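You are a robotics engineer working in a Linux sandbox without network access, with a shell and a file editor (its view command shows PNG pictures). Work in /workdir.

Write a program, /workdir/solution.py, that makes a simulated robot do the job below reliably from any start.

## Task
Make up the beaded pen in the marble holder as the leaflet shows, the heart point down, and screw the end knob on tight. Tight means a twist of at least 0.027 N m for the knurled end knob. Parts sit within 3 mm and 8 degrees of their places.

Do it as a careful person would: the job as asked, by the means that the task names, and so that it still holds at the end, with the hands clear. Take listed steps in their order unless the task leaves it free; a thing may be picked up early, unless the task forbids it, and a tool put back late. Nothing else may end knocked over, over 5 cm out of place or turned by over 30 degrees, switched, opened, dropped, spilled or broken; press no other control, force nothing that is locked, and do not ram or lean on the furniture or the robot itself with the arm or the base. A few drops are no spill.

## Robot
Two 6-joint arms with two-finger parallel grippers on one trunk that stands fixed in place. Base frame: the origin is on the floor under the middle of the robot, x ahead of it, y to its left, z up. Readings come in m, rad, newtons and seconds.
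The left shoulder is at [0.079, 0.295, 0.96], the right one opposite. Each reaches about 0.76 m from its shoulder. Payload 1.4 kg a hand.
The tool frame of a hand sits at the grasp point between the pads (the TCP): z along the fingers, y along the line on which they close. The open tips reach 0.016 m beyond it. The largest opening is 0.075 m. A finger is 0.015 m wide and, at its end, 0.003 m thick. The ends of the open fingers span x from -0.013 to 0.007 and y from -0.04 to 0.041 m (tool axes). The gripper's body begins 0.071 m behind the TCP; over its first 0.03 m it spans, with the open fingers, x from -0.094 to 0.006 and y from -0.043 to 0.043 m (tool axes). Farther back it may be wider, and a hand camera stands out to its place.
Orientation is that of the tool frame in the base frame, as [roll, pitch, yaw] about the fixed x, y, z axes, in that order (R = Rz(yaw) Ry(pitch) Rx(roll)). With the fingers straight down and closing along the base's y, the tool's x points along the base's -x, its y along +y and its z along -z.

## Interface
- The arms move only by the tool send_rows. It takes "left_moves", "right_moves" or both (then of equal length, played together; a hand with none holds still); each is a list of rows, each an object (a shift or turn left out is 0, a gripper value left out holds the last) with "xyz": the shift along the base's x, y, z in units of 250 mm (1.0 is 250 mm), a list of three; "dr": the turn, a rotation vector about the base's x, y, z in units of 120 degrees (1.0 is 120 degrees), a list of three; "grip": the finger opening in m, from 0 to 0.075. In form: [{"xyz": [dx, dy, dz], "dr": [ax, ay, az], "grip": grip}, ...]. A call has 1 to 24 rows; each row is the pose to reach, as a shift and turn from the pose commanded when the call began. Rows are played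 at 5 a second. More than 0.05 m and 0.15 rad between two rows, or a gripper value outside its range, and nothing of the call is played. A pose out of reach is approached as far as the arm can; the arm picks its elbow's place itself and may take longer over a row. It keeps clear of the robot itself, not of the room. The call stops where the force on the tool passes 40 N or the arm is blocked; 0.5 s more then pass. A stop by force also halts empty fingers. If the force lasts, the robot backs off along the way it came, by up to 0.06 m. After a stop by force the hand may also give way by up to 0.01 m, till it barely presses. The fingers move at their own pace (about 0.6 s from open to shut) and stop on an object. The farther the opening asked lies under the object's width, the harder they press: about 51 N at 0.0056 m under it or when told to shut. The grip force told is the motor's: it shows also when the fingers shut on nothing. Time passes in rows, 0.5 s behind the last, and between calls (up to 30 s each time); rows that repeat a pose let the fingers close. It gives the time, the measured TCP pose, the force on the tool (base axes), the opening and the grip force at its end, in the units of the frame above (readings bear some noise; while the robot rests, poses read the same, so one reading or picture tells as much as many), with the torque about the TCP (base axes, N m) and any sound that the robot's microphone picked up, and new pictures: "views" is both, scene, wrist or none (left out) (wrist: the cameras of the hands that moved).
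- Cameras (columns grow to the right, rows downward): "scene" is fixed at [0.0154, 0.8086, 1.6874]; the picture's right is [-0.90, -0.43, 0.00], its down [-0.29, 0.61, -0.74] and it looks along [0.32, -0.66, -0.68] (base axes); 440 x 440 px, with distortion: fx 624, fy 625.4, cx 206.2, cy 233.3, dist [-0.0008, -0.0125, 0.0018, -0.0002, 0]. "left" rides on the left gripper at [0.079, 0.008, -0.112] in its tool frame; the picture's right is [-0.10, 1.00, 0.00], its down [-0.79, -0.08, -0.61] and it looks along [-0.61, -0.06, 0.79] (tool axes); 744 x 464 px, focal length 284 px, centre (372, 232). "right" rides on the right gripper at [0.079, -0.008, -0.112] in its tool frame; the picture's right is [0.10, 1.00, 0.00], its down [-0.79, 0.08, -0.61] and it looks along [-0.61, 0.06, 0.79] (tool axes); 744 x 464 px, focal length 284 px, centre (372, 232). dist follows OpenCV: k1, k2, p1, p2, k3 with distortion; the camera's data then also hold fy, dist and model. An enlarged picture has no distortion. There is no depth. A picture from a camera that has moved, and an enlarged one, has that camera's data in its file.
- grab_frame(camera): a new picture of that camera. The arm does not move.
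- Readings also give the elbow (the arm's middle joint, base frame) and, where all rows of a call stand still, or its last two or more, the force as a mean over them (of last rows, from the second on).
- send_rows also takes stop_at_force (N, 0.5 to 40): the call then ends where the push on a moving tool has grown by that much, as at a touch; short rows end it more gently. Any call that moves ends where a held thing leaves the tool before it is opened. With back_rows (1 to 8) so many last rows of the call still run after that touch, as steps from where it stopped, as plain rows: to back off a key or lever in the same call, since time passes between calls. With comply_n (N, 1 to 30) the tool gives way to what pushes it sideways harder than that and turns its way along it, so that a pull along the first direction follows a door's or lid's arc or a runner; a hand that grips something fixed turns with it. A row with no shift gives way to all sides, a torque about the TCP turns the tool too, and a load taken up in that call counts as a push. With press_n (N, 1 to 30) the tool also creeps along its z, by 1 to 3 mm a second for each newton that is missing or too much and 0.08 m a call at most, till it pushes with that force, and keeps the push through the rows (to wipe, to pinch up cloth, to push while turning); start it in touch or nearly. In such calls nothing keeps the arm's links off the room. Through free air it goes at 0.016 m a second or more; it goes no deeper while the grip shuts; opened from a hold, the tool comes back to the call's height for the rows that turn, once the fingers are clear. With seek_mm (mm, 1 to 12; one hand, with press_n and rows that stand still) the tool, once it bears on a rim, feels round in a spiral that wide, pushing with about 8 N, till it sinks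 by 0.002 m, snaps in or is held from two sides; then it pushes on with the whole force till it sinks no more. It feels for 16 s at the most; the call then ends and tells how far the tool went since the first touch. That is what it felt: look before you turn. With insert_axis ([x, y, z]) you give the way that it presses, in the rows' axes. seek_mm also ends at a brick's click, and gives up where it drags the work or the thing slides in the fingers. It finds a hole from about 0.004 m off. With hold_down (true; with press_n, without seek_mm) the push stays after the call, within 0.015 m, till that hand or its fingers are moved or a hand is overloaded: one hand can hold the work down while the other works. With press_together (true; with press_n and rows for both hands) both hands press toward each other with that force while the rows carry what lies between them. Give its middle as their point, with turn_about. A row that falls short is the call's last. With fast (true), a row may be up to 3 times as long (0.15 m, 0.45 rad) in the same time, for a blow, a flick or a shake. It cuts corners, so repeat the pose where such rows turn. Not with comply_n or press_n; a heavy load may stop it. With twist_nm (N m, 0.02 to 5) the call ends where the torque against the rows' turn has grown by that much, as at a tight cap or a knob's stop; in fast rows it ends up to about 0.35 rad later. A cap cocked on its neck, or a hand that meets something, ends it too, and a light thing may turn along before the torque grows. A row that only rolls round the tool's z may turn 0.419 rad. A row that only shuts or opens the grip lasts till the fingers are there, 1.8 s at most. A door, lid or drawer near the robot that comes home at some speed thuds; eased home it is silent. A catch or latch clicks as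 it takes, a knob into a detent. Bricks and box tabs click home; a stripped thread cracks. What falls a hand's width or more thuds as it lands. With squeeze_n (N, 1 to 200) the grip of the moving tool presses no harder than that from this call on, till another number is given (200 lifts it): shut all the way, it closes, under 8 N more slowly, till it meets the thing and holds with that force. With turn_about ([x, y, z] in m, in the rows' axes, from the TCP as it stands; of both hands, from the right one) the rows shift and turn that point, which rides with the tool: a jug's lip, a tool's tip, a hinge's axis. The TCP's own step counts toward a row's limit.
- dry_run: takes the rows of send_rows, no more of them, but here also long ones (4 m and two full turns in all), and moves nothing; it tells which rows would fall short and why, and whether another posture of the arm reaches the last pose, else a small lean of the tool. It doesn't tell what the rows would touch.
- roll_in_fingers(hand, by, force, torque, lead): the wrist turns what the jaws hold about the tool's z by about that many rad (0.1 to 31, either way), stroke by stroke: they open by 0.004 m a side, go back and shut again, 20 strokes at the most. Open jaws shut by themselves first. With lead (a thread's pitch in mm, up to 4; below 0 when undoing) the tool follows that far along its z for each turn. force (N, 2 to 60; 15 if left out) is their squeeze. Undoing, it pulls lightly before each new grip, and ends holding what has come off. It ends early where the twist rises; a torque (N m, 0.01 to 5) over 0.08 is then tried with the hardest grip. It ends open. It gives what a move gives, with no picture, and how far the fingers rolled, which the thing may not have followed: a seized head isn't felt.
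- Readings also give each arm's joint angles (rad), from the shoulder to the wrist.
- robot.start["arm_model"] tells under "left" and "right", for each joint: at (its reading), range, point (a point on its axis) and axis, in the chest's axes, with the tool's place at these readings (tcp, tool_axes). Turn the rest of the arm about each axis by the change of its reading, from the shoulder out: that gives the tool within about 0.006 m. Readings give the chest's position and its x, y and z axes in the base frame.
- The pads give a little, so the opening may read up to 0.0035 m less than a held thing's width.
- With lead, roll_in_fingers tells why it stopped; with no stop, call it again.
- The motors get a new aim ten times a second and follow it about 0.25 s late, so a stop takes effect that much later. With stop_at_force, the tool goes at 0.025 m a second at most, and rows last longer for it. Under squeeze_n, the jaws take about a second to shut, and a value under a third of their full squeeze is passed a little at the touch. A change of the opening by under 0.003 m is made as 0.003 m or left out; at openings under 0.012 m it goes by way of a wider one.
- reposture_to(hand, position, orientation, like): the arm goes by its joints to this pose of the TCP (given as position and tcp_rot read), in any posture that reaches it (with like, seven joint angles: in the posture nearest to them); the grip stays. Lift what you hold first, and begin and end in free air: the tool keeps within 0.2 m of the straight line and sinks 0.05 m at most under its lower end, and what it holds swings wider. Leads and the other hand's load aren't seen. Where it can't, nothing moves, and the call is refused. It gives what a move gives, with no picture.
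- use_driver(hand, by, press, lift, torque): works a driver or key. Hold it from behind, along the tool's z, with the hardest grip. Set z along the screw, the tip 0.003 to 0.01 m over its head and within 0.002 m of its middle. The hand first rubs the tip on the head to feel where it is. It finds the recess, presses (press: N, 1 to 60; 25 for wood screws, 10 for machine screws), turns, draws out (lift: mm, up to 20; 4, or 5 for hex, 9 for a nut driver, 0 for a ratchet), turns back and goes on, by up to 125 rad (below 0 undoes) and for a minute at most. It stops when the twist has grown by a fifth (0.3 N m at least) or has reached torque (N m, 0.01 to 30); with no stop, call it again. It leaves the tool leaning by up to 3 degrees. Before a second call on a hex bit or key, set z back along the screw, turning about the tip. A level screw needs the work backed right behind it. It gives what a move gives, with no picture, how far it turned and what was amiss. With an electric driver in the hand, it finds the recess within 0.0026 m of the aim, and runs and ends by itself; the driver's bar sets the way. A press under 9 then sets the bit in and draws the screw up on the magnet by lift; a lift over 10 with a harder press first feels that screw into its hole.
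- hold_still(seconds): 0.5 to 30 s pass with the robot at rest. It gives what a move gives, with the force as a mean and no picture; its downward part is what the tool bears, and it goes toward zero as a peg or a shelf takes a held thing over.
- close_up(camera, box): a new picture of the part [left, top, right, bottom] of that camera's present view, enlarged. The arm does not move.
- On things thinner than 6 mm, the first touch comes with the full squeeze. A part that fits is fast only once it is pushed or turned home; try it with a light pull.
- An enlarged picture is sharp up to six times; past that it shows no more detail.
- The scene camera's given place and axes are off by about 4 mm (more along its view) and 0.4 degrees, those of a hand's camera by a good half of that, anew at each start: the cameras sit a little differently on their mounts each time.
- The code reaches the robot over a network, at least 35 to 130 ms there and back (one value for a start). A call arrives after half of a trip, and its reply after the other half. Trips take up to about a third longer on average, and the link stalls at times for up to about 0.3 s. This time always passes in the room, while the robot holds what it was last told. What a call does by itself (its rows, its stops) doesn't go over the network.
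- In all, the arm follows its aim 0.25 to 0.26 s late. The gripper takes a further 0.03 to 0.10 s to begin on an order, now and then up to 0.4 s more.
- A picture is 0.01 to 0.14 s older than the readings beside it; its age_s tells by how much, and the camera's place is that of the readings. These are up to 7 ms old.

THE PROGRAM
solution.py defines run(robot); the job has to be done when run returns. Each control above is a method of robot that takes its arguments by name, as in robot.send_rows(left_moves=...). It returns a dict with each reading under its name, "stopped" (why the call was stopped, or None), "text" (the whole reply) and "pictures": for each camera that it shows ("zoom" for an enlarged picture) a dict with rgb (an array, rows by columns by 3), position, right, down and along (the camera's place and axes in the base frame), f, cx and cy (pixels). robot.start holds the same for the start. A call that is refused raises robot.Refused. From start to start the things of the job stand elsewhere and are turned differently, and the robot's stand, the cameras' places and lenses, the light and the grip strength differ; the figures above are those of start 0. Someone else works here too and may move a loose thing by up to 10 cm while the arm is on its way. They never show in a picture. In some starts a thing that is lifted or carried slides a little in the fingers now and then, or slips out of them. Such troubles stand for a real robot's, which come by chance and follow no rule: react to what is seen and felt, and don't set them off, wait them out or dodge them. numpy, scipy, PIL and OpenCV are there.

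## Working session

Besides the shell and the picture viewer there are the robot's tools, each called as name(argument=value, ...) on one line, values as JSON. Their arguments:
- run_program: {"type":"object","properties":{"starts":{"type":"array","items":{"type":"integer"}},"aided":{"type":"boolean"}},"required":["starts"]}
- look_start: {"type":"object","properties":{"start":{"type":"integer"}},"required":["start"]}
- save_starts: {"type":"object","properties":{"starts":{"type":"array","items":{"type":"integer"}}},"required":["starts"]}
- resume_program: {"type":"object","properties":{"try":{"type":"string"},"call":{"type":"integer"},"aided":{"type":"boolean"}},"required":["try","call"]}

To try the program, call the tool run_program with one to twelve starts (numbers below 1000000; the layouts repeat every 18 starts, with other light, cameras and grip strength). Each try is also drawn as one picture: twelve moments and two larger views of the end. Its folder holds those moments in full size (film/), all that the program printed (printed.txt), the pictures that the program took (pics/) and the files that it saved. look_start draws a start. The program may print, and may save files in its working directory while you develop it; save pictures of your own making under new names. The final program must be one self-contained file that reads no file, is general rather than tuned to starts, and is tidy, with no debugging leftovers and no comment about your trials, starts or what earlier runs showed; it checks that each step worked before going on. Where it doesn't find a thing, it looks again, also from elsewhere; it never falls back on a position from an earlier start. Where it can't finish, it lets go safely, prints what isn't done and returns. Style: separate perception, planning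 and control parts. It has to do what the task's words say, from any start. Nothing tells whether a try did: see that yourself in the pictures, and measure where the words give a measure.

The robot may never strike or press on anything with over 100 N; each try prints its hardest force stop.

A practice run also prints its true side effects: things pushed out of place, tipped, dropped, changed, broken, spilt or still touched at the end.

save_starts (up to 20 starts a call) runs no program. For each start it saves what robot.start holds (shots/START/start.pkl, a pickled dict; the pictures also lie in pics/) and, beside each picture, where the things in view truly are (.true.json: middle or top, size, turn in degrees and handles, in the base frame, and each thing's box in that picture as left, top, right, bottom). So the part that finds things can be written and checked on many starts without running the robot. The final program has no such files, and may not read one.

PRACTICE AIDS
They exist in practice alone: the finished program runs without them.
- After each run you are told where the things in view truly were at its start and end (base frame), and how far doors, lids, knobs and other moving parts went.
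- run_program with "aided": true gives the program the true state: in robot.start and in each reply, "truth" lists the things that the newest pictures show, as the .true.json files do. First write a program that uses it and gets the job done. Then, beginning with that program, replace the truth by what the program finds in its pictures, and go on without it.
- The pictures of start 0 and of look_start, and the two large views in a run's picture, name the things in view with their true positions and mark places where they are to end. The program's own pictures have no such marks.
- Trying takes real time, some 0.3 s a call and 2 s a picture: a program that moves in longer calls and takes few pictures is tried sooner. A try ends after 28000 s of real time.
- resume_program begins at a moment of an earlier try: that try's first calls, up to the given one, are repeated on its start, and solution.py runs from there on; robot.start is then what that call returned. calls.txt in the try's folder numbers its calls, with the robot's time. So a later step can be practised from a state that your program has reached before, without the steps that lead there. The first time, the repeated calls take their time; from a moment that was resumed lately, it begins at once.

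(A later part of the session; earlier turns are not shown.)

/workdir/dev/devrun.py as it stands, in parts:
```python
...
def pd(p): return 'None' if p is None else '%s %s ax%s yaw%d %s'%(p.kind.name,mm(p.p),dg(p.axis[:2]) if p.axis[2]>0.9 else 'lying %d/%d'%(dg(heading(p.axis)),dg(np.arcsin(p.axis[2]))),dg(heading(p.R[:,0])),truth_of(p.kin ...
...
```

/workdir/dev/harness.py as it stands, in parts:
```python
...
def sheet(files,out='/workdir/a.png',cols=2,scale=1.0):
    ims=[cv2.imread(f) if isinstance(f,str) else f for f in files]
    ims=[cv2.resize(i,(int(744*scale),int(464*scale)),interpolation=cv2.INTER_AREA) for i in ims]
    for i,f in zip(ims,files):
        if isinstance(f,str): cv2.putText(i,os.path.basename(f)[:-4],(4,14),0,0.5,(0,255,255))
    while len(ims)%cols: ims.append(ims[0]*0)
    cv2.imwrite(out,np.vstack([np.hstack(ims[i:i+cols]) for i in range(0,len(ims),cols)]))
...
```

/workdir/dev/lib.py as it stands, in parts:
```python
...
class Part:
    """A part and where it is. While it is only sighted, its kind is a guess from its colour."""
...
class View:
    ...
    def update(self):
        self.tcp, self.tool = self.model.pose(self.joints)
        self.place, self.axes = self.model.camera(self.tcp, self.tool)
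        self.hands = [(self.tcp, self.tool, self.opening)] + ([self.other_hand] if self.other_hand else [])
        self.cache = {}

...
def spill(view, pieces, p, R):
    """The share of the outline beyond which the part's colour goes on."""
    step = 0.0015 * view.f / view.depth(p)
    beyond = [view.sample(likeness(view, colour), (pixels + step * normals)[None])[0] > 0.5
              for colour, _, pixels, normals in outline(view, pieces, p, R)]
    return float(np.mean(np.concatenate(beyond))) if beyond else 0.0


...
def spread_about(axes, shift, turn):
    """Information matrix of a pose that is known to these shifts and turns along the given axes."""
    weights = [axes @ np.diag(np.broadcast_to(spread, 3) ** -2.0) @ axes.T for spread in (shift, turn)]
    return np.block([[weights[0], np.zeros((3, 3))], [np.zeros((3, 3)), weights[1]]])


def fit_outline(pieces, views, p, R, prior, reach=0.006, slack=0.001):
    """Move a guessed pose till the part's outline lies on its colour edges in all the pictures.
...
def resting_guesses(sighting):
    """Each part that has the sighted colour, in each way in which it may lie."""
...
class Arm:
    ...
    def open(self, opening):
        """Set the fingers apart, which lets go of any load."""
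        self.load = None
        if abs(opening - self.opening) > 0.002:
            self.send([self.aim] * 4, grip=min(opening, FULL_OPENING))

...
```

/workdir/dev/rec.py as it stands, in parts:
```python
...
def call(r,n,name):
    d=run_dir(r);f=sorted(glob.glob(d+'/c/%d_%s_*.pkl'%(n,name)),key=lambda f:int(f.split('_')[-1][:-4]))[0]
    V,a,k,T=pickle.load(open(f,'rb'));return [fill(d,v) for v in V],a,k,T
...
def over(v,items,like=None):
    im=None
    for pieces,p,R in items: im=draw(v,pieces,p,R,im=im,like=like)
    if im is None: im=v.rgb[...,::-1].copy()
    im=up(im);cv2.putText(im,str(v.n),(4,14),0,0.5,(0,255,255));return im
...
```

```bash
cd /workdir; cat runs/036_start8/o.txt; cat src/20_calib.py
```

```text
0 1.6 0.0126 ([397, -62, 748], 2) ([397, -62, 747], 0)
1 -1.0 0.0091 ([398, -63, 748], 9) ([395, -68, 748], 44)
2 1.3 0.0143 ([398, -63, 748], 3) ([398, -63, 747], 0)
0 0.1 0.014 ([398, -62, 748], 3) ([398, -62, 747], 0)
1 1.2 0.0133 ([397, -62, 748], 14) ([397, -61, 747], 0)
2 -1.2 0.0123 ([396, -62, 747], 3) ([396, -63, 747], 0)
0 0.5 0.0136 ([395, -63, 748], 5) ([395, -62, 747], 0)
1 -1.8 0.0129 ([394, -63, 748], 0) ([394, -63, 747], 0)
2 0.1 0.0133 ([394, -63, 748], 5) ([394, -63, 747], 0)
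0 -2.0 0.0088 ([393, -63, 748], 7) ([392, -69, 748], 45)
1 -0.2 0.0 ([376, -27, 747], 97) ([376, -27, 747], 97)
2 -2.3 0.0 ([376, -27, 747], 97) ([376, -27, 747], 97)
0 -0.2 0.0 ([376, -27, 747], 97) ([376, -27, 747], 97)
1 -2.0 0.0 ([376, -27, 747], 97) ([376, -27, 747], 97)
2 0.5 0.0 ([376, -27, 747], 97) ([376, -27, 747], 97)
0 -2.4 0.0 ([376, -27, 747], 97) ([376, -27, 747], 97)
1 0.3 0.0 ([376, -27, 747], 97) ([376, -27, 747], 97)
2 -1.7 0.0 ([376, -27, 747], 97) ([376, -27, 747], 97)
0 1.2 0.0 ([376, -27, 747], 97) ([376, -27, 747], 97)
1 -2.2 0.0 ([376, -27, 747], 97) ([376, -27, 747], 97)
2 0.8 0.0 ([376, -27, 747], 97) ([376, -27, 747], 97)
0 -1.8 0.0 ([376, -27, 747], 97) ([376, -27, 747], 97)
1 0.3 0.0 ([376, -27, 747], 97) ([376, -27, 747], 97)
2 -1.7 0.0 ([376, -27, 747], 97) ([376, -27, 747], 97)
0 -0.1 0.0 ([376, -27, 747], 97) ([376, -27, 747], 97)
1 -1.7 0.0 ([376, -27, 747], 97) ([376, -27, 747], 97)
2 0.2 0.0003 ([376, -27, 747], 97) ([376, -27, 747], 97)
0 -2.0 0.0007 ([376, -27, 747], 97) ([376, -27, 747], 97)
1 1.1 0.0 ([376, -27, 747], 97) ([376, -27, 747], 97)
2 -1.6 0.0 ([376, -27, 747], 97) ([376, -27, 747], 97)
# =============================================================================
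# Perception: cameras and self-calibration
# =============================================================================


class ArmModel:
    """Where an arm and its camera truly are, given the joint readings."""

    MASSES = np.array([0.0, 0.0, 1.1, 0.95, 0.4, 0.7])          # kg, lumped at the joints
    SOFTNESS = np.array([0.0, 0.5, 0.0, 7.5, 6.5, 0.0]) * 1e-3  # rad per N m behind the motors

    def __init__(self, start, side):
        self.side = side
        self.chain = Chain(start, side)
        picture = start["pictures"][side]
        axes = rot(rotvec(np.array([picture["right"], picture["down"], picture["along"]]).T))
        self.mount_place = self.chain.tool.T @ (picture["position"] - self.chain.tcp)
        self.mount_axes = self.chain.tool.T @ axes
        self.lens = (picture["f"], np.array([picture["cx"], picture["cy"]]))
        self.picture_size = np.array(picture["rgb"].shape[1::-1])
        self.offsets = np.zeros(6)
        self.shift = np.zeros(3)
        self.white = np.zeros(2)        # the chroma of grey in this camera

    def errors(self, joints):
        """How far the joints stand from their readings: fixed offsets, and sag under the arm's weight."""
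        _, R, points, axes = self.chain.forward(joints)
        centres = points.copy()
        centres[..., 5, :] += 0.04 * R[..., 2]
        levers = np.triu(np.tile(self.MASSES, (6, 1)))
        moments = levers @ centres - levers.sum(1)[:, None] * points
        return self.offsets + self.SOFTNESS * np.sum(axes * np.cross(moments, -9.8 * UP), -1)

    def forward(self, joints):
        p, R, points, axes = self.chain.forward(joints + self.errors(joints))
        return p + self.shift, R, points + self.shift, axes

    def pose(self, joints):
        return self.forward(joints)[:2]

    def joints_for(self, p, R, seed=None):
        """Readings at which the tool truly has this pose, and whether they can be reached."""
        q, reached = self.chain.inverse(p - self.shift, R, None if seed is None else seed + self.offsets)
        q = q - self.errors(q - self.offsets)
        limits = self.chain.limits
        return q, reached & np.all((q > limits[:, 0] + 0.03) & (q < limits[:, 1] - 0.03), -1)

    def camera(self, p, R):
        return p + R @ self.mount_place, R @ self.mount_axes


class View:
    """A picture of a hand camera. Pixel centres lie at half-integer coordinates."""

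    def __init__(self, model, joints, opening, picture=None, other_hand=None):
        self.model, self.joints, self.opening, self.other_hand = model, np.array(joints), opening, other_hand
        if picture is None:
            self.rgb, (self.f, self.centre), self.size = None, model.lens, model.picture_size
        else:
            self.rgb, self.f = picture["rgb"], picture["f"]
            self.centre = np.array([picture["cx"], picture["cy"]])
            self.size = np.array(self.rgb.shape[1::-1])
        self.update()

    def update(self):
        self.tcp, self.tool = self.model.pose(self.joints)
        self.place, self.axes = self.model.camera(self.tcp, self.tool)
        self.hands = [(self.tcp, self.tool, self.opening)] + ([self.other_hand] if self.other_hand else [])
        self.cache = {}

    def shifted(self, pixels):
        """The same picture, taken to be displaced by that much."""
        view = copy.copy(self)
        view.centre = self.centre + pixels
        return view

    def depth(self, points):
        return (np.asarray(points) - self.place) @ self.axes[:, 2]

    def project(self, points):
        local = (np.asarray(points) - self.place) @ self.axes
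        return local[..., :2] / np.maximum(local[..., 2:], 1e-3) * self.f + self.centre

    def ray(self, pixels):
        flat = (np.asarray(pixels) - self.centre) / self.f
        return unit(np.concatenate([flat, np.ones_like(flat[..., :1])], -1) @ self.axes.T)

    def at_height(self, pixels, z):
        rays = self.ray(pixels)
        return self.place + rays * (z - self.place[2]) / np.minimum(rays[..., 2:], -1e-3)

    def inside(self, pixels, margin=0):
        return np.all((pixels >= margin) & (pixels < self.size - margin), -1)

    def sample(self, image, pixels):
        """Interpolated values of an image at an array (rows by columns) of pixel coordinates."""
        grid = (np.asarray(pixels) - 0.5).astype(np.float32)
        return cv2.remap(image, grid, None, cv2.INTER_LINEAR, borderMode=cv2.BORDER_REPLICATE)


def match_features(views):
    """Pixel pairs that show the same point, as (first view, second view, pixels, pixels)."""
    sift = cv2.SIFT_create(nfeatures=1200, contrastThreshold=0.02)
    found = []
    for view in views:
        points, descriptors = sift.detectAndCompute(cv2.cvtColor(view.rgb, cv2.COLOR_RGB2GRAY), None)
        found.append((np.array([k.pt for k in points]) + 0.25, descriptors))
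    matches = []
    for i, j in itertools.combinations(range(len(views)), 2):
        if min(len(found[i][0]), len(found[j][0])) < 12:
            continue
        ours, theirs = found[i][1], found[j][1]
        distances = np.sum(ours ** 2, 1)[:, None] + np.sum(theirs ** 2, 1) - 2 * ours @ theirs.T
        best_two = np.partition(distances, 1, axis=1)[:, :2]
        first, second = found[i][0], found[j][0][distances.argmin(1)]
        moved = norm(first - second) > 6                # the gripper stands still in its own camera
        keep = moved & (best_two[:, 0] < 0.5 * best_two[:, 1])
        if keep.sum() < 15:
            continue
        first, second = first[keep], second[keep]
        _, inliers = cv2.findFundamentalMat(first, second, cv2.FM_RANSAC, 1.5, 0.99, 300)
        if inliers is not None and inliers.sum() >= 14:
            keep = inliers.ravel() > 0
            matches.append((i, j, first[keep], second[keep]))
    return matches


def view_twists(view):
    """World twists (shift, turn) of a camera for a change of each joint, of its mount and of the arm's place."""
    _, R, points, axes = view.model.forward(view.joints)
    joints = np.hstack([np.cross(points, axes), axes])
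    shifts = np.hstack([R.T, np.zeros((3, 3))])
    turns = np.hstack([np.cross(view.place, R.T), R.T])
    return np.vstack([joints, shifts, turns, np.eye(3, 6)]).T


def ray_miss(place_a, rays_a, place_b, rays_b):
    """The angle by which paired rays of two cameras fail to meet."""
    base = place_b - place_a
    across_a, across_b = np.cross(base, rays_a), np.cross(base, rays_b)
    return np.sum(across_a * rays_b, -1) / np.sqrt(np.sum(across_a ** 2 + across_b ** 2, -1) + 1e-6)


def calibrate(models, views, matches):
    """Fit each arm's joint offsets, place and camera mount so that matched rays meet.

    Each view also gets a small joint error of its own. Returns the median miss in pixels.
    """
    arm_spread = np.r_[0.003, 0.02, 0.02, [0.07] * 3, [0.002] * 3, [0.004] * 3, 0.02, 0.005, 0.005]
    spread = np.r_[np.tile(arm_spread, len(models)), np.full(6 * len(views), 0.0009)]
    per_arm = len(arm_spread)
    own = per_arm * len(models)
    columns = [np.r_[per_arm * models.index(v.model) + np.arange(per_arm), own + 6 * i + np.arange(6)]
               for i, v in enumerate(views)]
    mounts = [(m.mount_place, m.mount_axes) for m in models]
    readings = [v.joints for v in views]
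    nudge = 1e-6
    shifts, turns = nudge * np.eye(7, 3, -1), rot(nudge * np.eye(7, 3, -4))
    x = np.zeros(len(spread))
    for scale in (30, 20, 12, 8, 5, 3, 2, 1.5, 1, 0.7, 0.5, 0.5, 0.4, 0.4, 0.4, 0.4):
        twists = [np.hstack([t, t[:, :6]]) for t in map(view_twists, views)]
        normal, gradient, misses = np.diag(spread ** -2.0), x / spread ** 2, []
        for i, j, first, second in matches:
            a, b = views[i], views[j]
            nudged = a.f * ray_miss((turns @ a.place + shifts)[:, None], a.ray(first) @ turns.transpose(0, 2, 1),
                                    b.place, b.ray(second))
            miss, slope = nudged[0], (nudged[1:] - nudged[0]) / nudge
            weight = 1 / (1 + (miss / scale) ** 2) / max(scale, 1.0) ** 2
            relative = np.zeros((6, len(x)))
            relative[:, columns[i]] += twists[i]
            relative[:, columns[j]] -= twists[j]
            normal += relative.T @ ((slope * weight) @ slope.T) @ relative
            gradient += relative.T @ (slope @ (miss * weight))
            misses.append(np.abs(miss))
        x -= np.linalg.solve(normal, gradient)
        for k, (model, (place, axes)) in enumerate(zip(models, mounts)):
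            model.offsets, shift, turn, model.shift = np.split(x[per_arm * k:per_arm * (k + 1)].copy(), [6, 9, 12])
            model.mount_place, model.mount_axes = place + shift, rot(turn) @ axes
        for i, view in enumerate(views):
            view.joints = readings[i] + x[own + 6 * i:own + 6 * i + 6]
            view.update()
    return float(np.median(np.concatenate(misses)))


def triangulate_features(views, matches):
    """The places of those matched features whose rays meet at a useful angle."""
    cloud = [np.zeros((0, 3))]
    for i, j, first, second in matches:
        a, b = views[i], views[j]
        d1, d2, base = a.ray(first), b.ray(second), b.place - a.place
        across = np.cross(d1, d2)
        sine = np.maximum(norm(across), 1e-6)
        along = np.sum(np.cross(base, d2) * across, 1) / sine ** 2
        good = (sine > 0.15) & (np.abs(across @ base) / sine < 0.001) & (along > 0.1)
        cloud.append(a.place + d1[good] * along[good, None])
    return np.vstack(cloud)
```

```bash
cd /workdir; cat > dev/sol_probe.py <<'E'
import sys
sys.path.insert(0,'/workdir/dev')
import pickle,cv2,numpy as np
def run(robot):
    def shot():
        r=robot.close_up(camera='left',box=[300,170,460,270])
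        t=[x for x in r.get('truth',[]) if x['name']=='purple bead'][0]
        return [round(1000*x) for x in t['centre']],t['tilt']
    side=np.array([np.sin(0.26),np.cos(0.26),0]);at=0;y0=robot.start['left_position'][1]
    out=open('o.txt','w')
    for k in range(36):
        mode=k%3;want=(0.0035 if k%2==0 else -0.0035)
        r=robot.send_rows(left_moves=[{'xyz':list(side*(want-at)/0.25)}]*3);at=want
        g,sq=[(0.013,3),(0.013,200),(0.012,6)][mode]
        r=robot.send_rows(left_moves=[{'grip':g}]+[{}]*6,squeeze_n=sq)
        w0=r['left_grip_width'];r=robot.send_rows(left_moves=[{}]*2)
        s=shot();w=r['left_grip_width']
        o=robot.send_rows(left_moves=[{'grip':0.028}]+[{}]*4)
        print(mode,round(1000*(r['left_position'][1]-y0),1),w0,w,r['left_gripper_force'],s,shot(),o['left_grip_width'],file=out,flush=True)
E
cp dev/sol_probe.py solution.py
```

```text
(no output)
```

resume_program(try="032_start8", call=106, aided=true)

```text
start 8: the program ran to its end; ended at 522 s after 216 calls; force stops 0; side effects: none; picture: runs/037_start8/film.png
truly, at the start (base frame, m): marble pen holder middle [0.521, 0.175, 0.762], turned 93.0 degrees; pen barrel middle [0.519, 0.352, 0.761], turned 94.0 degrees; purple bead middle [0.397, -0.06, 0.747], turned 52.0 degrees; gold spacer middle [0.405, -0.01, 0.744], turned 88.0 degrees; heart bead middle [0.398, 0.244, 0.75], turned -94.0 degrees; gold spacer middle [0.507, 0.082, 0.754], turned -28.0 degrees; green bead middle [0.407, 0.065, 0.747], turned 42.0 degrees; knurled end knob middle [0.402, 0.137, 0.748], turned -38.0 degrees; washi dispenser middle [0.487, -0.12, 0.78], turned -90.0 degrees; bead board middle [0.499, 0.035, 0.748], turned -101.0 degrees; pen rest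 middle [0.517, 0.381, 0.75], turned -86.0 degrees; leaflet middle [0.681, 0.213, 0.883], turned -88.0 degrees
truly, at the end (base frame, m): marble pen holder middle [0.521, 0.175, 0.762], turned 93.0 degrees; purple bead middle [0.385, -0.067, 0.747], turned 72.0 degrees; gold spacer middle [0.405, -0.01, 0.744], turned 88.0 degrees; heart bead middle [0.398, 0.244, 0.75], turned -94.0 degrees; gold spacer middle [0.507, 0.082, 0.754], turned -28.0 degrees; green bead middle [0.407, 0.065, 0.747], turned 42.0 degrees; knurled end knob middle [0.402, 0.137, 0.748], turned -38.0 degrees; washi dispenser middle [0.487, -0.12, 0.78], turned -90.0 degrees; bead board middle [0.499, 0.035, 0.748], turned -101.0 degrees; purple washi roll middle [0.454, -0.423, 0.767], turned 0.0 degrees; green washi roll middle [0.454, -0.478, 0.767], turned 0.0 degrees; roll rest middle [0.455, -0.45, 0.745], turned -90.0 degrees; leaflet middle [0.703, -0.25, 0.883], turned -90.0 degrees; pink washi roll middle [0.544, -0.423, 0.767], turned 0.0 degrees; wooden spindle middle [0.499, -0.569, 0.76], turned 0.0 degrees; leaflet middle [0.681, 0.213, 0.883], turned -88.0 degrees
```

```bash
cd /workdir; cat runs/037_start8/o.txt
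```

```text
0 1.6 0.0126 0.0126 6.0 ([397, -62, 748], 2) ([397, -62, 747], 0) 0.0276
1 -1.5 0.0133 0.0133 3.6 ([398, -63, 749], 5) ([398, -63, 747], 0) 0.0283
2 0.4 0.0123 0.0123 7.1 ([398, -63, 749], 7) ([398, -62, 747], 0) 0.028
0 -4.4 0.0129 0.0129 3.2 ([397, -66, 747], 1) ([397, -66, 747], 0) 0.0276
1 -1.0 0.0133 0.0133 3.1 ([398, -65, 749], 6) ([397, -65, 747], 0) 0.0283
2 -4.8 0.0119 0.0119 6.3 ([396, -66, 748], 5) ([396, -65, 747], 0) 0.0276
0 -0.6 0.0133 0.0133 3.3 ([396, -64, 747], 1) ([396, -64, 747], 0) 0.0283
1 -3.7 0.0123 0.0123 4.6 ([394, -65, 748], 8) ([394, -64, 747], 0) 0.0283
2 -1.2 0.0101 0.0123 1.4 ([393, -64, 747], 0) ([393, -64, 747], 0) 0.0276
0 -6.8 0.0115 0.0115 0.1 ([390, -67, 747], 0) ([390, -67, 747], 0) 0.0276
1 -3.6 0.0129 0.0129 3.5 ([390, -65, 747], 1) ([390, -65, 747], 0) 0.028
2 -9.2 0.0129 0.0129 0.1 ([389, -66, 747], 0) ([389, -66, 747], 0) 0.028
0 -4.7 0.0123 0.0123 0.1 ([387, -66, 747], 0) ([387, -66, 747], 0) 0.0283
1 -7.7 0.0133 0.0133 0.1 ([387, -66, 747], 0) ([387, -66, 747], 0) 0.0283
2 -5.2 0.0123 0.0123 0.1 ([386, -66, 747], 0) ([386, -66, 747], 0) 0.028
0 -8.1 0.0123 0.0123 0.0 ([386, -66, 747], 0) ([386, -66, 747], 0) 0.0283
1 -5.2 0.0133 0.0133 0.5 ([386, -66, 747], 0) ([386, -66, 747], 0) 0.0283
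2 -7.0 0.0133 0.0133 0.0 ([386, -66, 747], 0) ([386, -66, 747], 0) 0.0283
0 -4.4 0.0123 0.0123 0.1 ([386, -65, 747], 0) ([386, -65, 747], 0) 0.0283
1 -9.3 0.0133 0.0133 0.1 ([386, -65, 747], 0) ([386, -65, 747], 0) 0.0283
2 -4.8 0.0133 0.0133 0.0 ([386, -65, 747], 0) ([386, -65, 747], 0) 0.0283
0 -8.7 0.0133 0.0133 0.1 ([386, -65, 747], 0) ([386, -65, 747], 0) 0.0283
1 -4.9 0.0133 0.0133 0.1 ([386, -65, 747], 0) ([386, -65, 747], 0) 0.0283
2 -9.2 0.0123 0.0123 0.0 ([386, -65, 747], 0) ([386, -65, 747], 0) 0.0283
0 -4.8 0.0133 0.0133 0.0 ([386, -65, 747], 0) ([386, -65, 747], 0) 0.0283
1 -9.2 0.0133 0.0133 0.2 ([386, -65, 747], 0) ([386, -65, 747], 0) 0.0283
2 -4.9 0.0133 0.0133 0.0 ([386, -65, 747], 0) ([386, -65, 747], 0) 0.0283
0 -9.3 0.0133 0.0133 0.1 ([386, -65, 747], 0) ([386, -65, 747], 0) 0.0283
1 -5.4 0.0133 0.0133 0.0 ([385, -67, 747], 0) ([385, -67, 747], 0) 0.0283
2 -8.4 0.0133 0.0133 0.0 ([385, -67, 747], 0) ([385, -67, 747], 0) 0.0283
0 -5.6 0.0123 0.0123 0.0 ([385, -67, 747], 0) ([385, -67, 747], 0) 0.0283
1 -9.4 0.0133 0.0133 0.1 ([385, -67, 747], 0) ([385, -67, 747], 0) 0.0283
2 -5.6 0.0133 0.0133 0.0 ([385, -67, 747], 0) ([385, -67, 747], 0) 0.028
0 -9.7 0.0123 0.0123 0.0 ([385, -67, 747], 0) ([385, -67, 747], 0) 0.0283
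1 -5.2 0.0133 0.0133 0.0 ([385, -67, 747], 0) ([385, -67, 747], 0) 0.028
2 -9.3 0.0129 0.0129 0.1 ([385, -67, 747], 0) ([385, -67, 747], 0) 0.028
```

```bash
cd /workdir; export OMP_NUM_THREADS=1; S=0.66 C=3 python3 dev/rec.py 32.7 79 80 76 177:id 182; cat src/32_survey.py
```

```text
# =============================================================================
# Perception: what stands where on the table
# =============================================================================

CELL = 0.002
GRID = np.stack(np.meshgrid(np.arange(0.16, 0.80, CELL), np.arange(-0.46, 0.56, CELL), indexing="ij"), -1)
TABLE_HEIGHTS = np.arange(0.70, 0.785, 0.007)


def uncovered(view, solids=()):
    """Mask of the picture without what the hands and the given point sets cover."""
    mask = np.ones(view.size[::-1], np.uint8)
    hands = [p + piece @ R.T for p, R, opening in view.hands for piece in hand_pieces(opening)]
    for points in hands + list(solids):
        points = points[view.depth(points) > 0.005]
        if len(points) > 2:
            corners = np.round(view.project(points)).clip(-4000, 4000).astype(np.int32)
            cv2.fillConvexPoly(mask, cv2.convexHull(corners), 0)
    return cv2.erode(mask, np.ones((7, 7))).astype(np.float32)


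def overhead(view, image, z):
    """An image of the view, laid out on the grid as if all it shows lay at height z."""
    to_world = np.column_stack([[0, CELL, 0], [CELL, 0, 0], np.r_[GRID[0, 0], z] - view.place])
    lens = np.array([[view.f, 0, view.centre[0] - 0.5], [0, view.f, view.centre[1] - 0.5], [0, 0, 1]])
    return cv2.warpPerspective(image, lens @ view.axes.T @ to_world, GRID.shape[1::-1],
                               flags=cv2.INTER_LINEAR | cv2.WARP_INVERSE_MAP)


class Mosaic:
    """Many views laid over each other on a level plane: only what lies at its height comes out sharp."""

    def __init__(self, views, solids=()):
        self.views = views
        self.masks = [uncovered(view, solids) * (view.ray(np.dstack(np.indices(view.size[::-1])[::-1]))[..., 2] < -0.1)
                      for view in views]

    def layers(self, images, z):
        for view, image, mask in zip(self.views, images, self.masks):
            yield overhead(view, image, z), overhead(view, mask, z)

    def mean(self, images, z):
        total, count = 0.0, 0.5
        for values, weights in self.layers(images, z):
            total, count = total + values * weights, count + weights
        return total / count

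    def median(self, images, z):
        """Not a number where fewer than two views see the place."""
        stack = np.sort([np.where(weights > 0.9, values, np.inf) for values, weights in self.layers(images, z)], 0)
        count = np.isfinite(stack).sum(0)
        return np.where(count > 1, np.take_along_axis(stack, np.maximum(count - 1, 0)[None] // 2, 0)[0], np.nan)

    def colour(self, name, z):
        return self.mean([likeness(view, name) for view in self.views], z)


def blur(image, metres):
    return cv2.GaussianBlur(image, None, metres / CELL)


def peaks(responses, heights, least, apart=0.012):
    """Places where a stack of grid images has its local maxima, strongest first, as (strength, point)."""
    responses = np.array(responses)
    best = responses.max(0)
    cells = np.argwhere((best == ndimage.maximum_filter(best, int(2 * apart / CELL))) & (best > least))
    found = [(float(best[i, j]), np.r_[GRID[i, j], heights[responses[:, i, j].argmax()]]) for i, j in cells]
    return sorted(found, key=lambda peak: -peak[0])


def balance_white(mosaic):
    """Take the table, which fills most of what lies under the hands, as grey."""
    for model in {view.model for view in mosaic.views}:
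        samples = []
        for view, mask in zip(mosaic.views, mosaic.masks):
            if view.model is model:
                rows, columns = np.nonzero(mask[::8, ::8])
                places = view.at_height(8 * np.column_stack([columns, rows]), TABLE_HEIGHTS.mean())
                central = (np.abs(places[:, 0] - 0.47) < 0.11) & (np.abs(places[:, 1] - 0.05) < 0.25)
                samples.append(chroma(cv2.blur(view.rgb, (5, 5))[::8, ::8][rows, columns][central]))
        samples = np.vstack(samples)
        model.white = np.median(samples, 0)
        for radius in (0.12, 0.06, 0.04):
            model.white = np.median(samples[norm(samples - model.white) < radius], 0)
    for view in mosaic.views:
        view.update()


def find_blobs(mosaic, colour, heights, least=0.07):
    """Bead-sized spots of a colour."""
    layers = [mosaic.colour(colour, z) for z in heights]
    return peaks([blur(layer, 0.004) - blur(layer, 0.011) for layer in layers], heights, least)


def find_sockets(mosaic, heights):
    """Small dark spots in the middle of an even, pale disc."""
    images = [np.log(view.rgb.mean(2, dtype=np.float32) + 10) for view in mosaic.views]
    images = [image - np.median(image) for image in images]
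    radii = CELL * norm(np.dstack(np.indices((31, 31))) - 15.0)
    ring = ((radii > 0.011) & (radii < 0.030)).astype(np.float32)
    ring /= ring.sum()
    responses = []
    for z in heights:
        layer = mosaic.mean(images, z)
        around = cv2.filter2D(layer, -1, ring)
        uneven = np.sqrt(np.maximum(cv2.filter2D(layer ** 2, -1, ring) - around ** 2, 0))
        responses.append(around - blur(layer, 0.002) - 2 * uneven + 0.5 * np.minimum(around, 0))
    return peaks(responses, heights, 0.05, apart=0.04)


def find_pink_bars(mosaic, heights):
    """Places and headings of pink bars as long as the barrel's body, most likely first."""
    angles = np.radians(np.arange(0, 180, 10))
    offsets = CELL * (np.dstack(np.indices((51, 51))) - 25.0)
    best, turned = [], []
    for z in heights:
        layer, responses = mosaic.colour("pink", z), []
        for angle in angles:
            along, across = (np.abs(offsets @ level(a)[:2]) for a in (angle, angle + np.pi / 2))
            bar = (along < 0.035) & (across < 0.005)
            around = (along < 0.048) & (across < 0.016) & ~((along < 0.036) & (across < 0.008))
            responses.append(cv2.filter2D(layer, -1, (bar / bar.sum() - 1.5 * around / around.sum()).astype(np.float32)))
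        best.append(np.max(responses, 0))
        turned.append(angles[np.argmax(responses, 0)])
    found = []
    for strength, point in peaks(best, heights, 0.12, apart=0.04):
        cell = np.round((point[:2] - GRID[0, 0]) / CELL).astype(int)
        found.append((strength, point, turned[np.argmin(np.abs(heights - point[2]))][tuple(cell)]))
    return found


def find_leaflets(cloud):
    """The leaning planes on which most of the high features lie."""
    points = cloud[(cloud[:, 2] > TABLE_HEIGHTS[-1]) & (norm(cloud[:, :2]) < 1.1)]
    random, walls = np.random.default_rng(0), []
    while len(points) >= 25 and len(walls) < 3:
        a, b, c = points[random.integers(len(points), size=(3, 1500))]
        normals = unit(np.cross(b - a, c - a))
        normals *= -np.sign(np.sum(normals[:, :2] * a[:, :2], 1, keepdims=True))
        near = np.abs(points @ normals.T - np.sum(normals * a, 1)) < 0.003
        votes = near.sum(0) * (normals[:, 2] > 0.15) * (normals[:, 2] < 0.6)
        if votes.max() < 25:
            break
        inliers = points[near[:, votes.argmax()]]
        middle = inliers.mean(0)
        normal = np.linalg.svd(inliers - middle, full_matrices=False)[2][2]
        normal *= np.sign(normal[2])
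        along = unit(np.cross(normal, UP))
        low, high = np.percentile((inliers - middle) @ along, [1, 99])
        if high - low > 0.08 and np.ptp(inliers[:, 2]) > 0.05:
            walls.append(Wall(middle + (low + high) / 2 * along, normal, (high - low) / 2 + 0.05))
        points = points[np.abs((points - middle) @ normal) > 0.012]
    return walls


def patches(mask, least_area):
    """A mask for each connected patch of a mask."""
    labels, count = ndimage.label(mask)
    sizes = np.bincount(labels.ravel())[1:] * CELL ** 2
    return [labels == k + 1 for k in range(count) if sizes[k] > least_area]


def footprint(points):
    """The smallest rectangle round level points: middle, heading of its long side, and size."""
    middle, size, angle = cv2.minAreaRect((points[:, :2] * 1000).astype(np.float32))
    return np.array(middle) / 1000, np.radians(angle + 90 * (size[1] > size[0])), np.sort(size)[::-1] / 1000


def without_specks(mask, metres):
    cells = int(metres / CELL) | 1
    return cv2.morphologyEx(mask.astype(np.uint8), cv2.MORPH_OPEN,
                            cv2.getStructuringElement(cv2.MORPH_ELLIPSE, (cells, cells))) > 0


def map_table(mosaic, table, walls):
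    """Mask of the bare table on the grid, and blocks for the wooden and the tall things on it."""
    tints = np.array([chroma(cv2.blur(view.rgb, (3, 3))) - view.model.white for view in mosaic.views], np.float32)
    brightness = [view.rgb.max(2).astype(np.float32) for view in mosaic.views]

    def tint_at(z):
        """The two chroma layers, and where they are seen and show the table's grey."""
        layers = [mosaic.median(np.ascontiguousarray(tints[..., k]), z) for k in (0, 1)]
        smooth = [blur(np.nan_to_num(layer), 0.002) for layer in layers]
        return *smooth, np.isfinite(layers[0]), (np.hypot(*smooth) < 0.055) & (mosaic.median(brightness, z) < 235)

    warm, yellow, seen, grey = tint_at(table + 0.005)
    cells = np.dstack([GRID, np.full(GRID.shape[:2], table)])
    before_walls = np.all([seen] + [wall.gap(cells) > 0 for wall in walls], 0)
    bare = without_specks(before_walls & grey, 0.010)
    labels, _ = ndimage.label(bare)
    bare = labels == np.bincount(labels[bare]).argmax()
    on_table = np.zeros(bare.shape, np.uint8)
    cv2.fillConvexPoly(on_table, cv2.convexHull(np.argwhere(bare)[:, ::-1].astype(np.int32)), 1)
    on_table = (cv2.erode(on_table, np.ones((5, 5))) > 0) & before_walls
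    wood = on_table & (yellow > 0.2) & (warm > 0.1)
    blocks = []
    for patch in patches(without_specks(wood, 0.006), 0.0006):
        blocks += wooden_blocks(mosaic.views, GRID[patch], table)
    pale = on_table & ~bare & ~ndimage.binary_dilation(wood, iterations=3)
    pale &= ~without_specks(tint_at(table + 0.022)[3], 0.010)       # less the table that its height hides
    for patch in patches(without_specks(pale, 0.040), 0.003):
        rim = ndimage.binary_dilation(patch, iterations=10) & ~ndimage.binary_dilation(patch, iterations=5)
        if np.mean(on_table[rim] | ~before_walls[rim]) < 0.75:      # floor that shows beyond the table's edge
            continue
        middle, yaw, size = footprint(GRID[patch])
        corners = box_points(*size, 0, 0)[:4] @ spin(yaw).T
        blocks.append(Block(middle + corners[:, :2], 0.009, table + DISPENSER_HEIGHT))
    return bare, blocks


def wooden_blocks(views, points, table):
    """The bead board with its pegs if the patch has that shape, else a block as high as the pen rest."""
    middle, yaw, size = footprint(points)
    if size[1] > 0.08:
        fit = fit_outline((("wood", BOARD),), views[::2], np.r_[middle, table], spin(yaw),
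                          spread_about(np.eye(3), [0.01, 0.01, 0.002], [0.002, 0.002, 0.05]), slack=0.002)
        if fit.support > 0.4:
            slab, pegs = (fit.p + shape @ fit.R.T for shape in (BOARD[4:], BOARD_PEGS))
            return [Block(slab, 0.0, slab[:, 2].mean())] + [Block(peg, 0.0025, peg[2]) for peg in pegs]
    corners = box_points(*size, 0, 0)[:4] @ spin(yaw).T
    return [Block(middle + corners[:, :2], 0.0, table + REST_HEIGHT)]


def clear_of(walls, found, by):
    return [item for item in found if all(wall.gap(item[1]) > by for wall in walls)]


def guess_table_height(mosaic, walls):
    """From where the coloured beads come out sharp; some may lie on the board."""
    feet = []
    for kind in (PURPLE, GREEN, HEART):
        blobs = clear_of(walls, find_blobs(mosaic, kind.colour, TABLE_HEIGHTS + kind.height / 2), 0.0)
        feet += [point[2] - kind.height / 2 for _, point in blobs[:1]]
    return float(np.median(feet)) if feet else float(TABLE_HEIGHTS.mean())


def find_holder(mosaic, table, walls, with_pen):
    """The socket's mouth, found by the pink barrel that stands in it or else as a dark spot; and whether the pen is in."""
    if with_pen:
        posts = clear_of(walls, find_blobs(mosaic, "pink", table + HOLDER_HEIGHT + np.array([0.015, 0.03]), 0.25), 0.03)
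        if posts:
            return np.r_[posts[0][1][:2], table + HOLDER_HEIGHT], True
    sockets = clear_of(walls, find_sockets(mosaic, table + HOLDER_HEIGHT + np.arange(-0.012, 0.009, 0.004)), 0.035)
    if not sockets:
        raise Setback("the marble holder is not to be seen")
    return sockets[0][1], False


def sight_parts(mosaic, scene):
    """Where the loose parts seem to lie, the likeliest of each colour first."""
    heights = scene.table + np.arange(0.002, 0.024, 0.005)
    tall = [block for block in scene.blocks if block.top > scene.table + HOLDER_HEIGHT]

    def on_table(found):
        return [item for item in clear_of(scene.walls, found, 0.0) if norm((item[1] - scene.holder)[:2]) > HOLDER_RADIUS]

    parts = []
    if not scene.pen:
        bars = on_table(find_pink_bars(mosaic, heights[1::3]))
        bars.sort(key=lambda bar: 0.4 * any(block.aside(bar[1]) < 0.01 for block in tall) - bar[0])
        parts += [Part(BARREL, point, spin(yaw) @ rot(ON_SIDE)) for _, point, yaw in bars[:2]]
    for kind, most in ((PURPLE, 2), (GREEN, 2), (HEART, 2), (KNOB, 6)):
        blobs = on_table(find_blobs(mosaic, kind.colour, heights, 0.12))[:most]
        parts += [Part(kind, point) for strength, point in blobs if strength > 0.45 * blobs[0][0]]
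    return parts


def read_scene(views, walls, table=None, with_pen=False):
    """What the survey pictures show. The table's height is worked out unless it is given."""
    mosaic = Mosaic(views)
    if table is None:
        balance_white(mosaic)
    holder, with_pen = find_holder(mosaic, table or guess_table_height(mosaic, walls), walls, with_pen)
    scene = Scene(table or holder[2] - HOLDER_HEIGHT, walls, holder=holder)
    solids = [holder + HOLDER]
    if with_pen:
        scene.pen = standing_pen(holder)
        solids.append(holder + turned_solid([(16, 0), (16, 140)]))
    mosaic = Mosaic(views, solids)
    scene.bare, scene.blocks = map_table(mosaic, scene.table, walls)
    scene.parts = sight_parts(mosaic, scene)
    return scene
```

View /workdir/a.png

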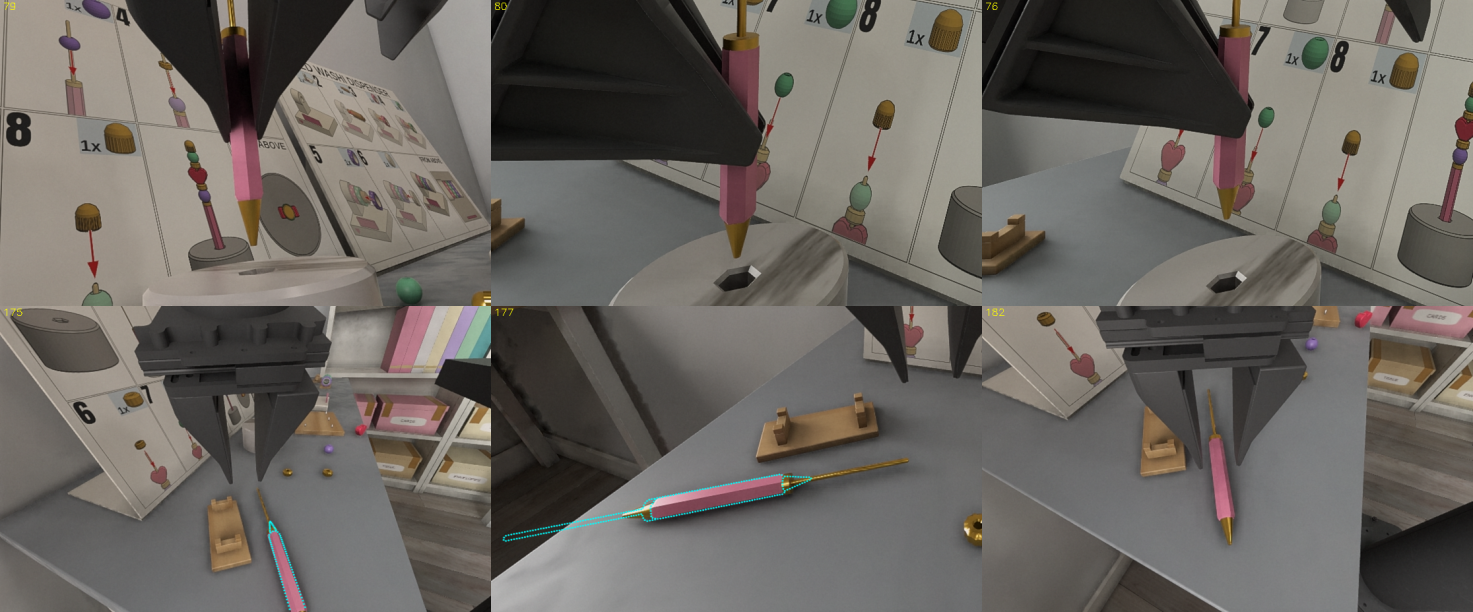

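```bash
cd /workdir/dev; export OMP_NUM_THREADS=1; cat > t1.py <<'E'
from rec import *
V,a,k,T=call('32.7',177,'identify');TRUTH.update(T)
ims=[]
for guess,ys in resting_guesses(a[0]):
    prior = spread_about(np.eye(3), 0.006, [0.015, 0.015, ys])
    fit = fit_outline(guess.kind.pieces, V, guess.p, guess.R, prior, reach=0.010, slack=0.0005)
    print(pd(guess),'->',pd(Part(BARREL,fit.p,fit.R)),np.round(fit.supports,2).tolist(),[round(spill(v,BARREL.pieces,fit.p,fit.R),2) for v in fit.views])
    ims.append(fit)
f=ims[1]
sheet([over(v,[(BARREL.pieces,f.p,f.R)],like=l) for l in(None,'gold') for v in f.views])
E
python3 t1.py
```

```text
pen barrel [478.  178.4 746.5] axlying -60/0 yaw92 T-off [ 9.  -1.6  1.5] yaw 122.0 tilt 90 -> pen barrel [481.6 181.6 741.7] axlying -58/0 yaw115 T-off [12.6  1.6 -3.3] yaw 122.0 tilt 90 [0.62, 0.83] [0.27, 0.0]
pen barrel [480.2 179.8 746.5] axlying -55/0 yaw98 T-off [11.2 -0.2  1.5] yaw 122.0 tilt 90 -> pen barrel [481.9 181.3 741.7] axlying -58/0 yaw106 T-off [12.9  1.3 -3.3] yaw 122.0 tilt 90 [0.62, 0.66] [0.27, 0.0]
pen barrel [482.3 181.4 746.5] axlying -49/0 yaw103 T-off [13.3  1.4  1.5] yaw 122.0 tilt 90 -> pen barrel [482.6 184.3 746.1] axlying -49/0 yaw101 T-off [13.6  4.3  1.1] yaw 122.0 tilt 90 [0.1, 0.09] [0.26, 0.13]
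pen barrel [448.7 229.6 746.5] axlying 119/0 yaw-87 T-off [-20.3  49.6   1.5] yaw 122.0 tilt 90 -> pen barrel [451.9 232.4 741.2] axlying 120/0 yaw-100 T-off [-17.1  52.4  -3.8] yaw 122.0 tilt 90 [0.61, 0.43] [0.01, 0.02]
pen barrel [446.4 228.2 746.5] axlying 124/0 yaw-82 T-off [-22.6  48.2   1.5] yaw 122.0 tilt 90 -> pen barrel [450.7 231.8 742.1] axlying 121/0 yaw-130 T-off [-18.3  51.8  -2.9] yaw 122.0 tilt 90 [0.52, 0.37] [0.0, 0.01]
pen barrel [444.3 226.6 746.5] axlying 130/0 yaw-76 T-off [-24.7  46.6   1.5] yaw 122.0 tilt 90 -> pen barrel [444.9 228.7 742.9] axlying 130/0 yaw-76 T-off [-24.1  48.7  -2.1] yaw 122.0 tilt 90 [0.19, 0.11] [0.31, 0.14]
```

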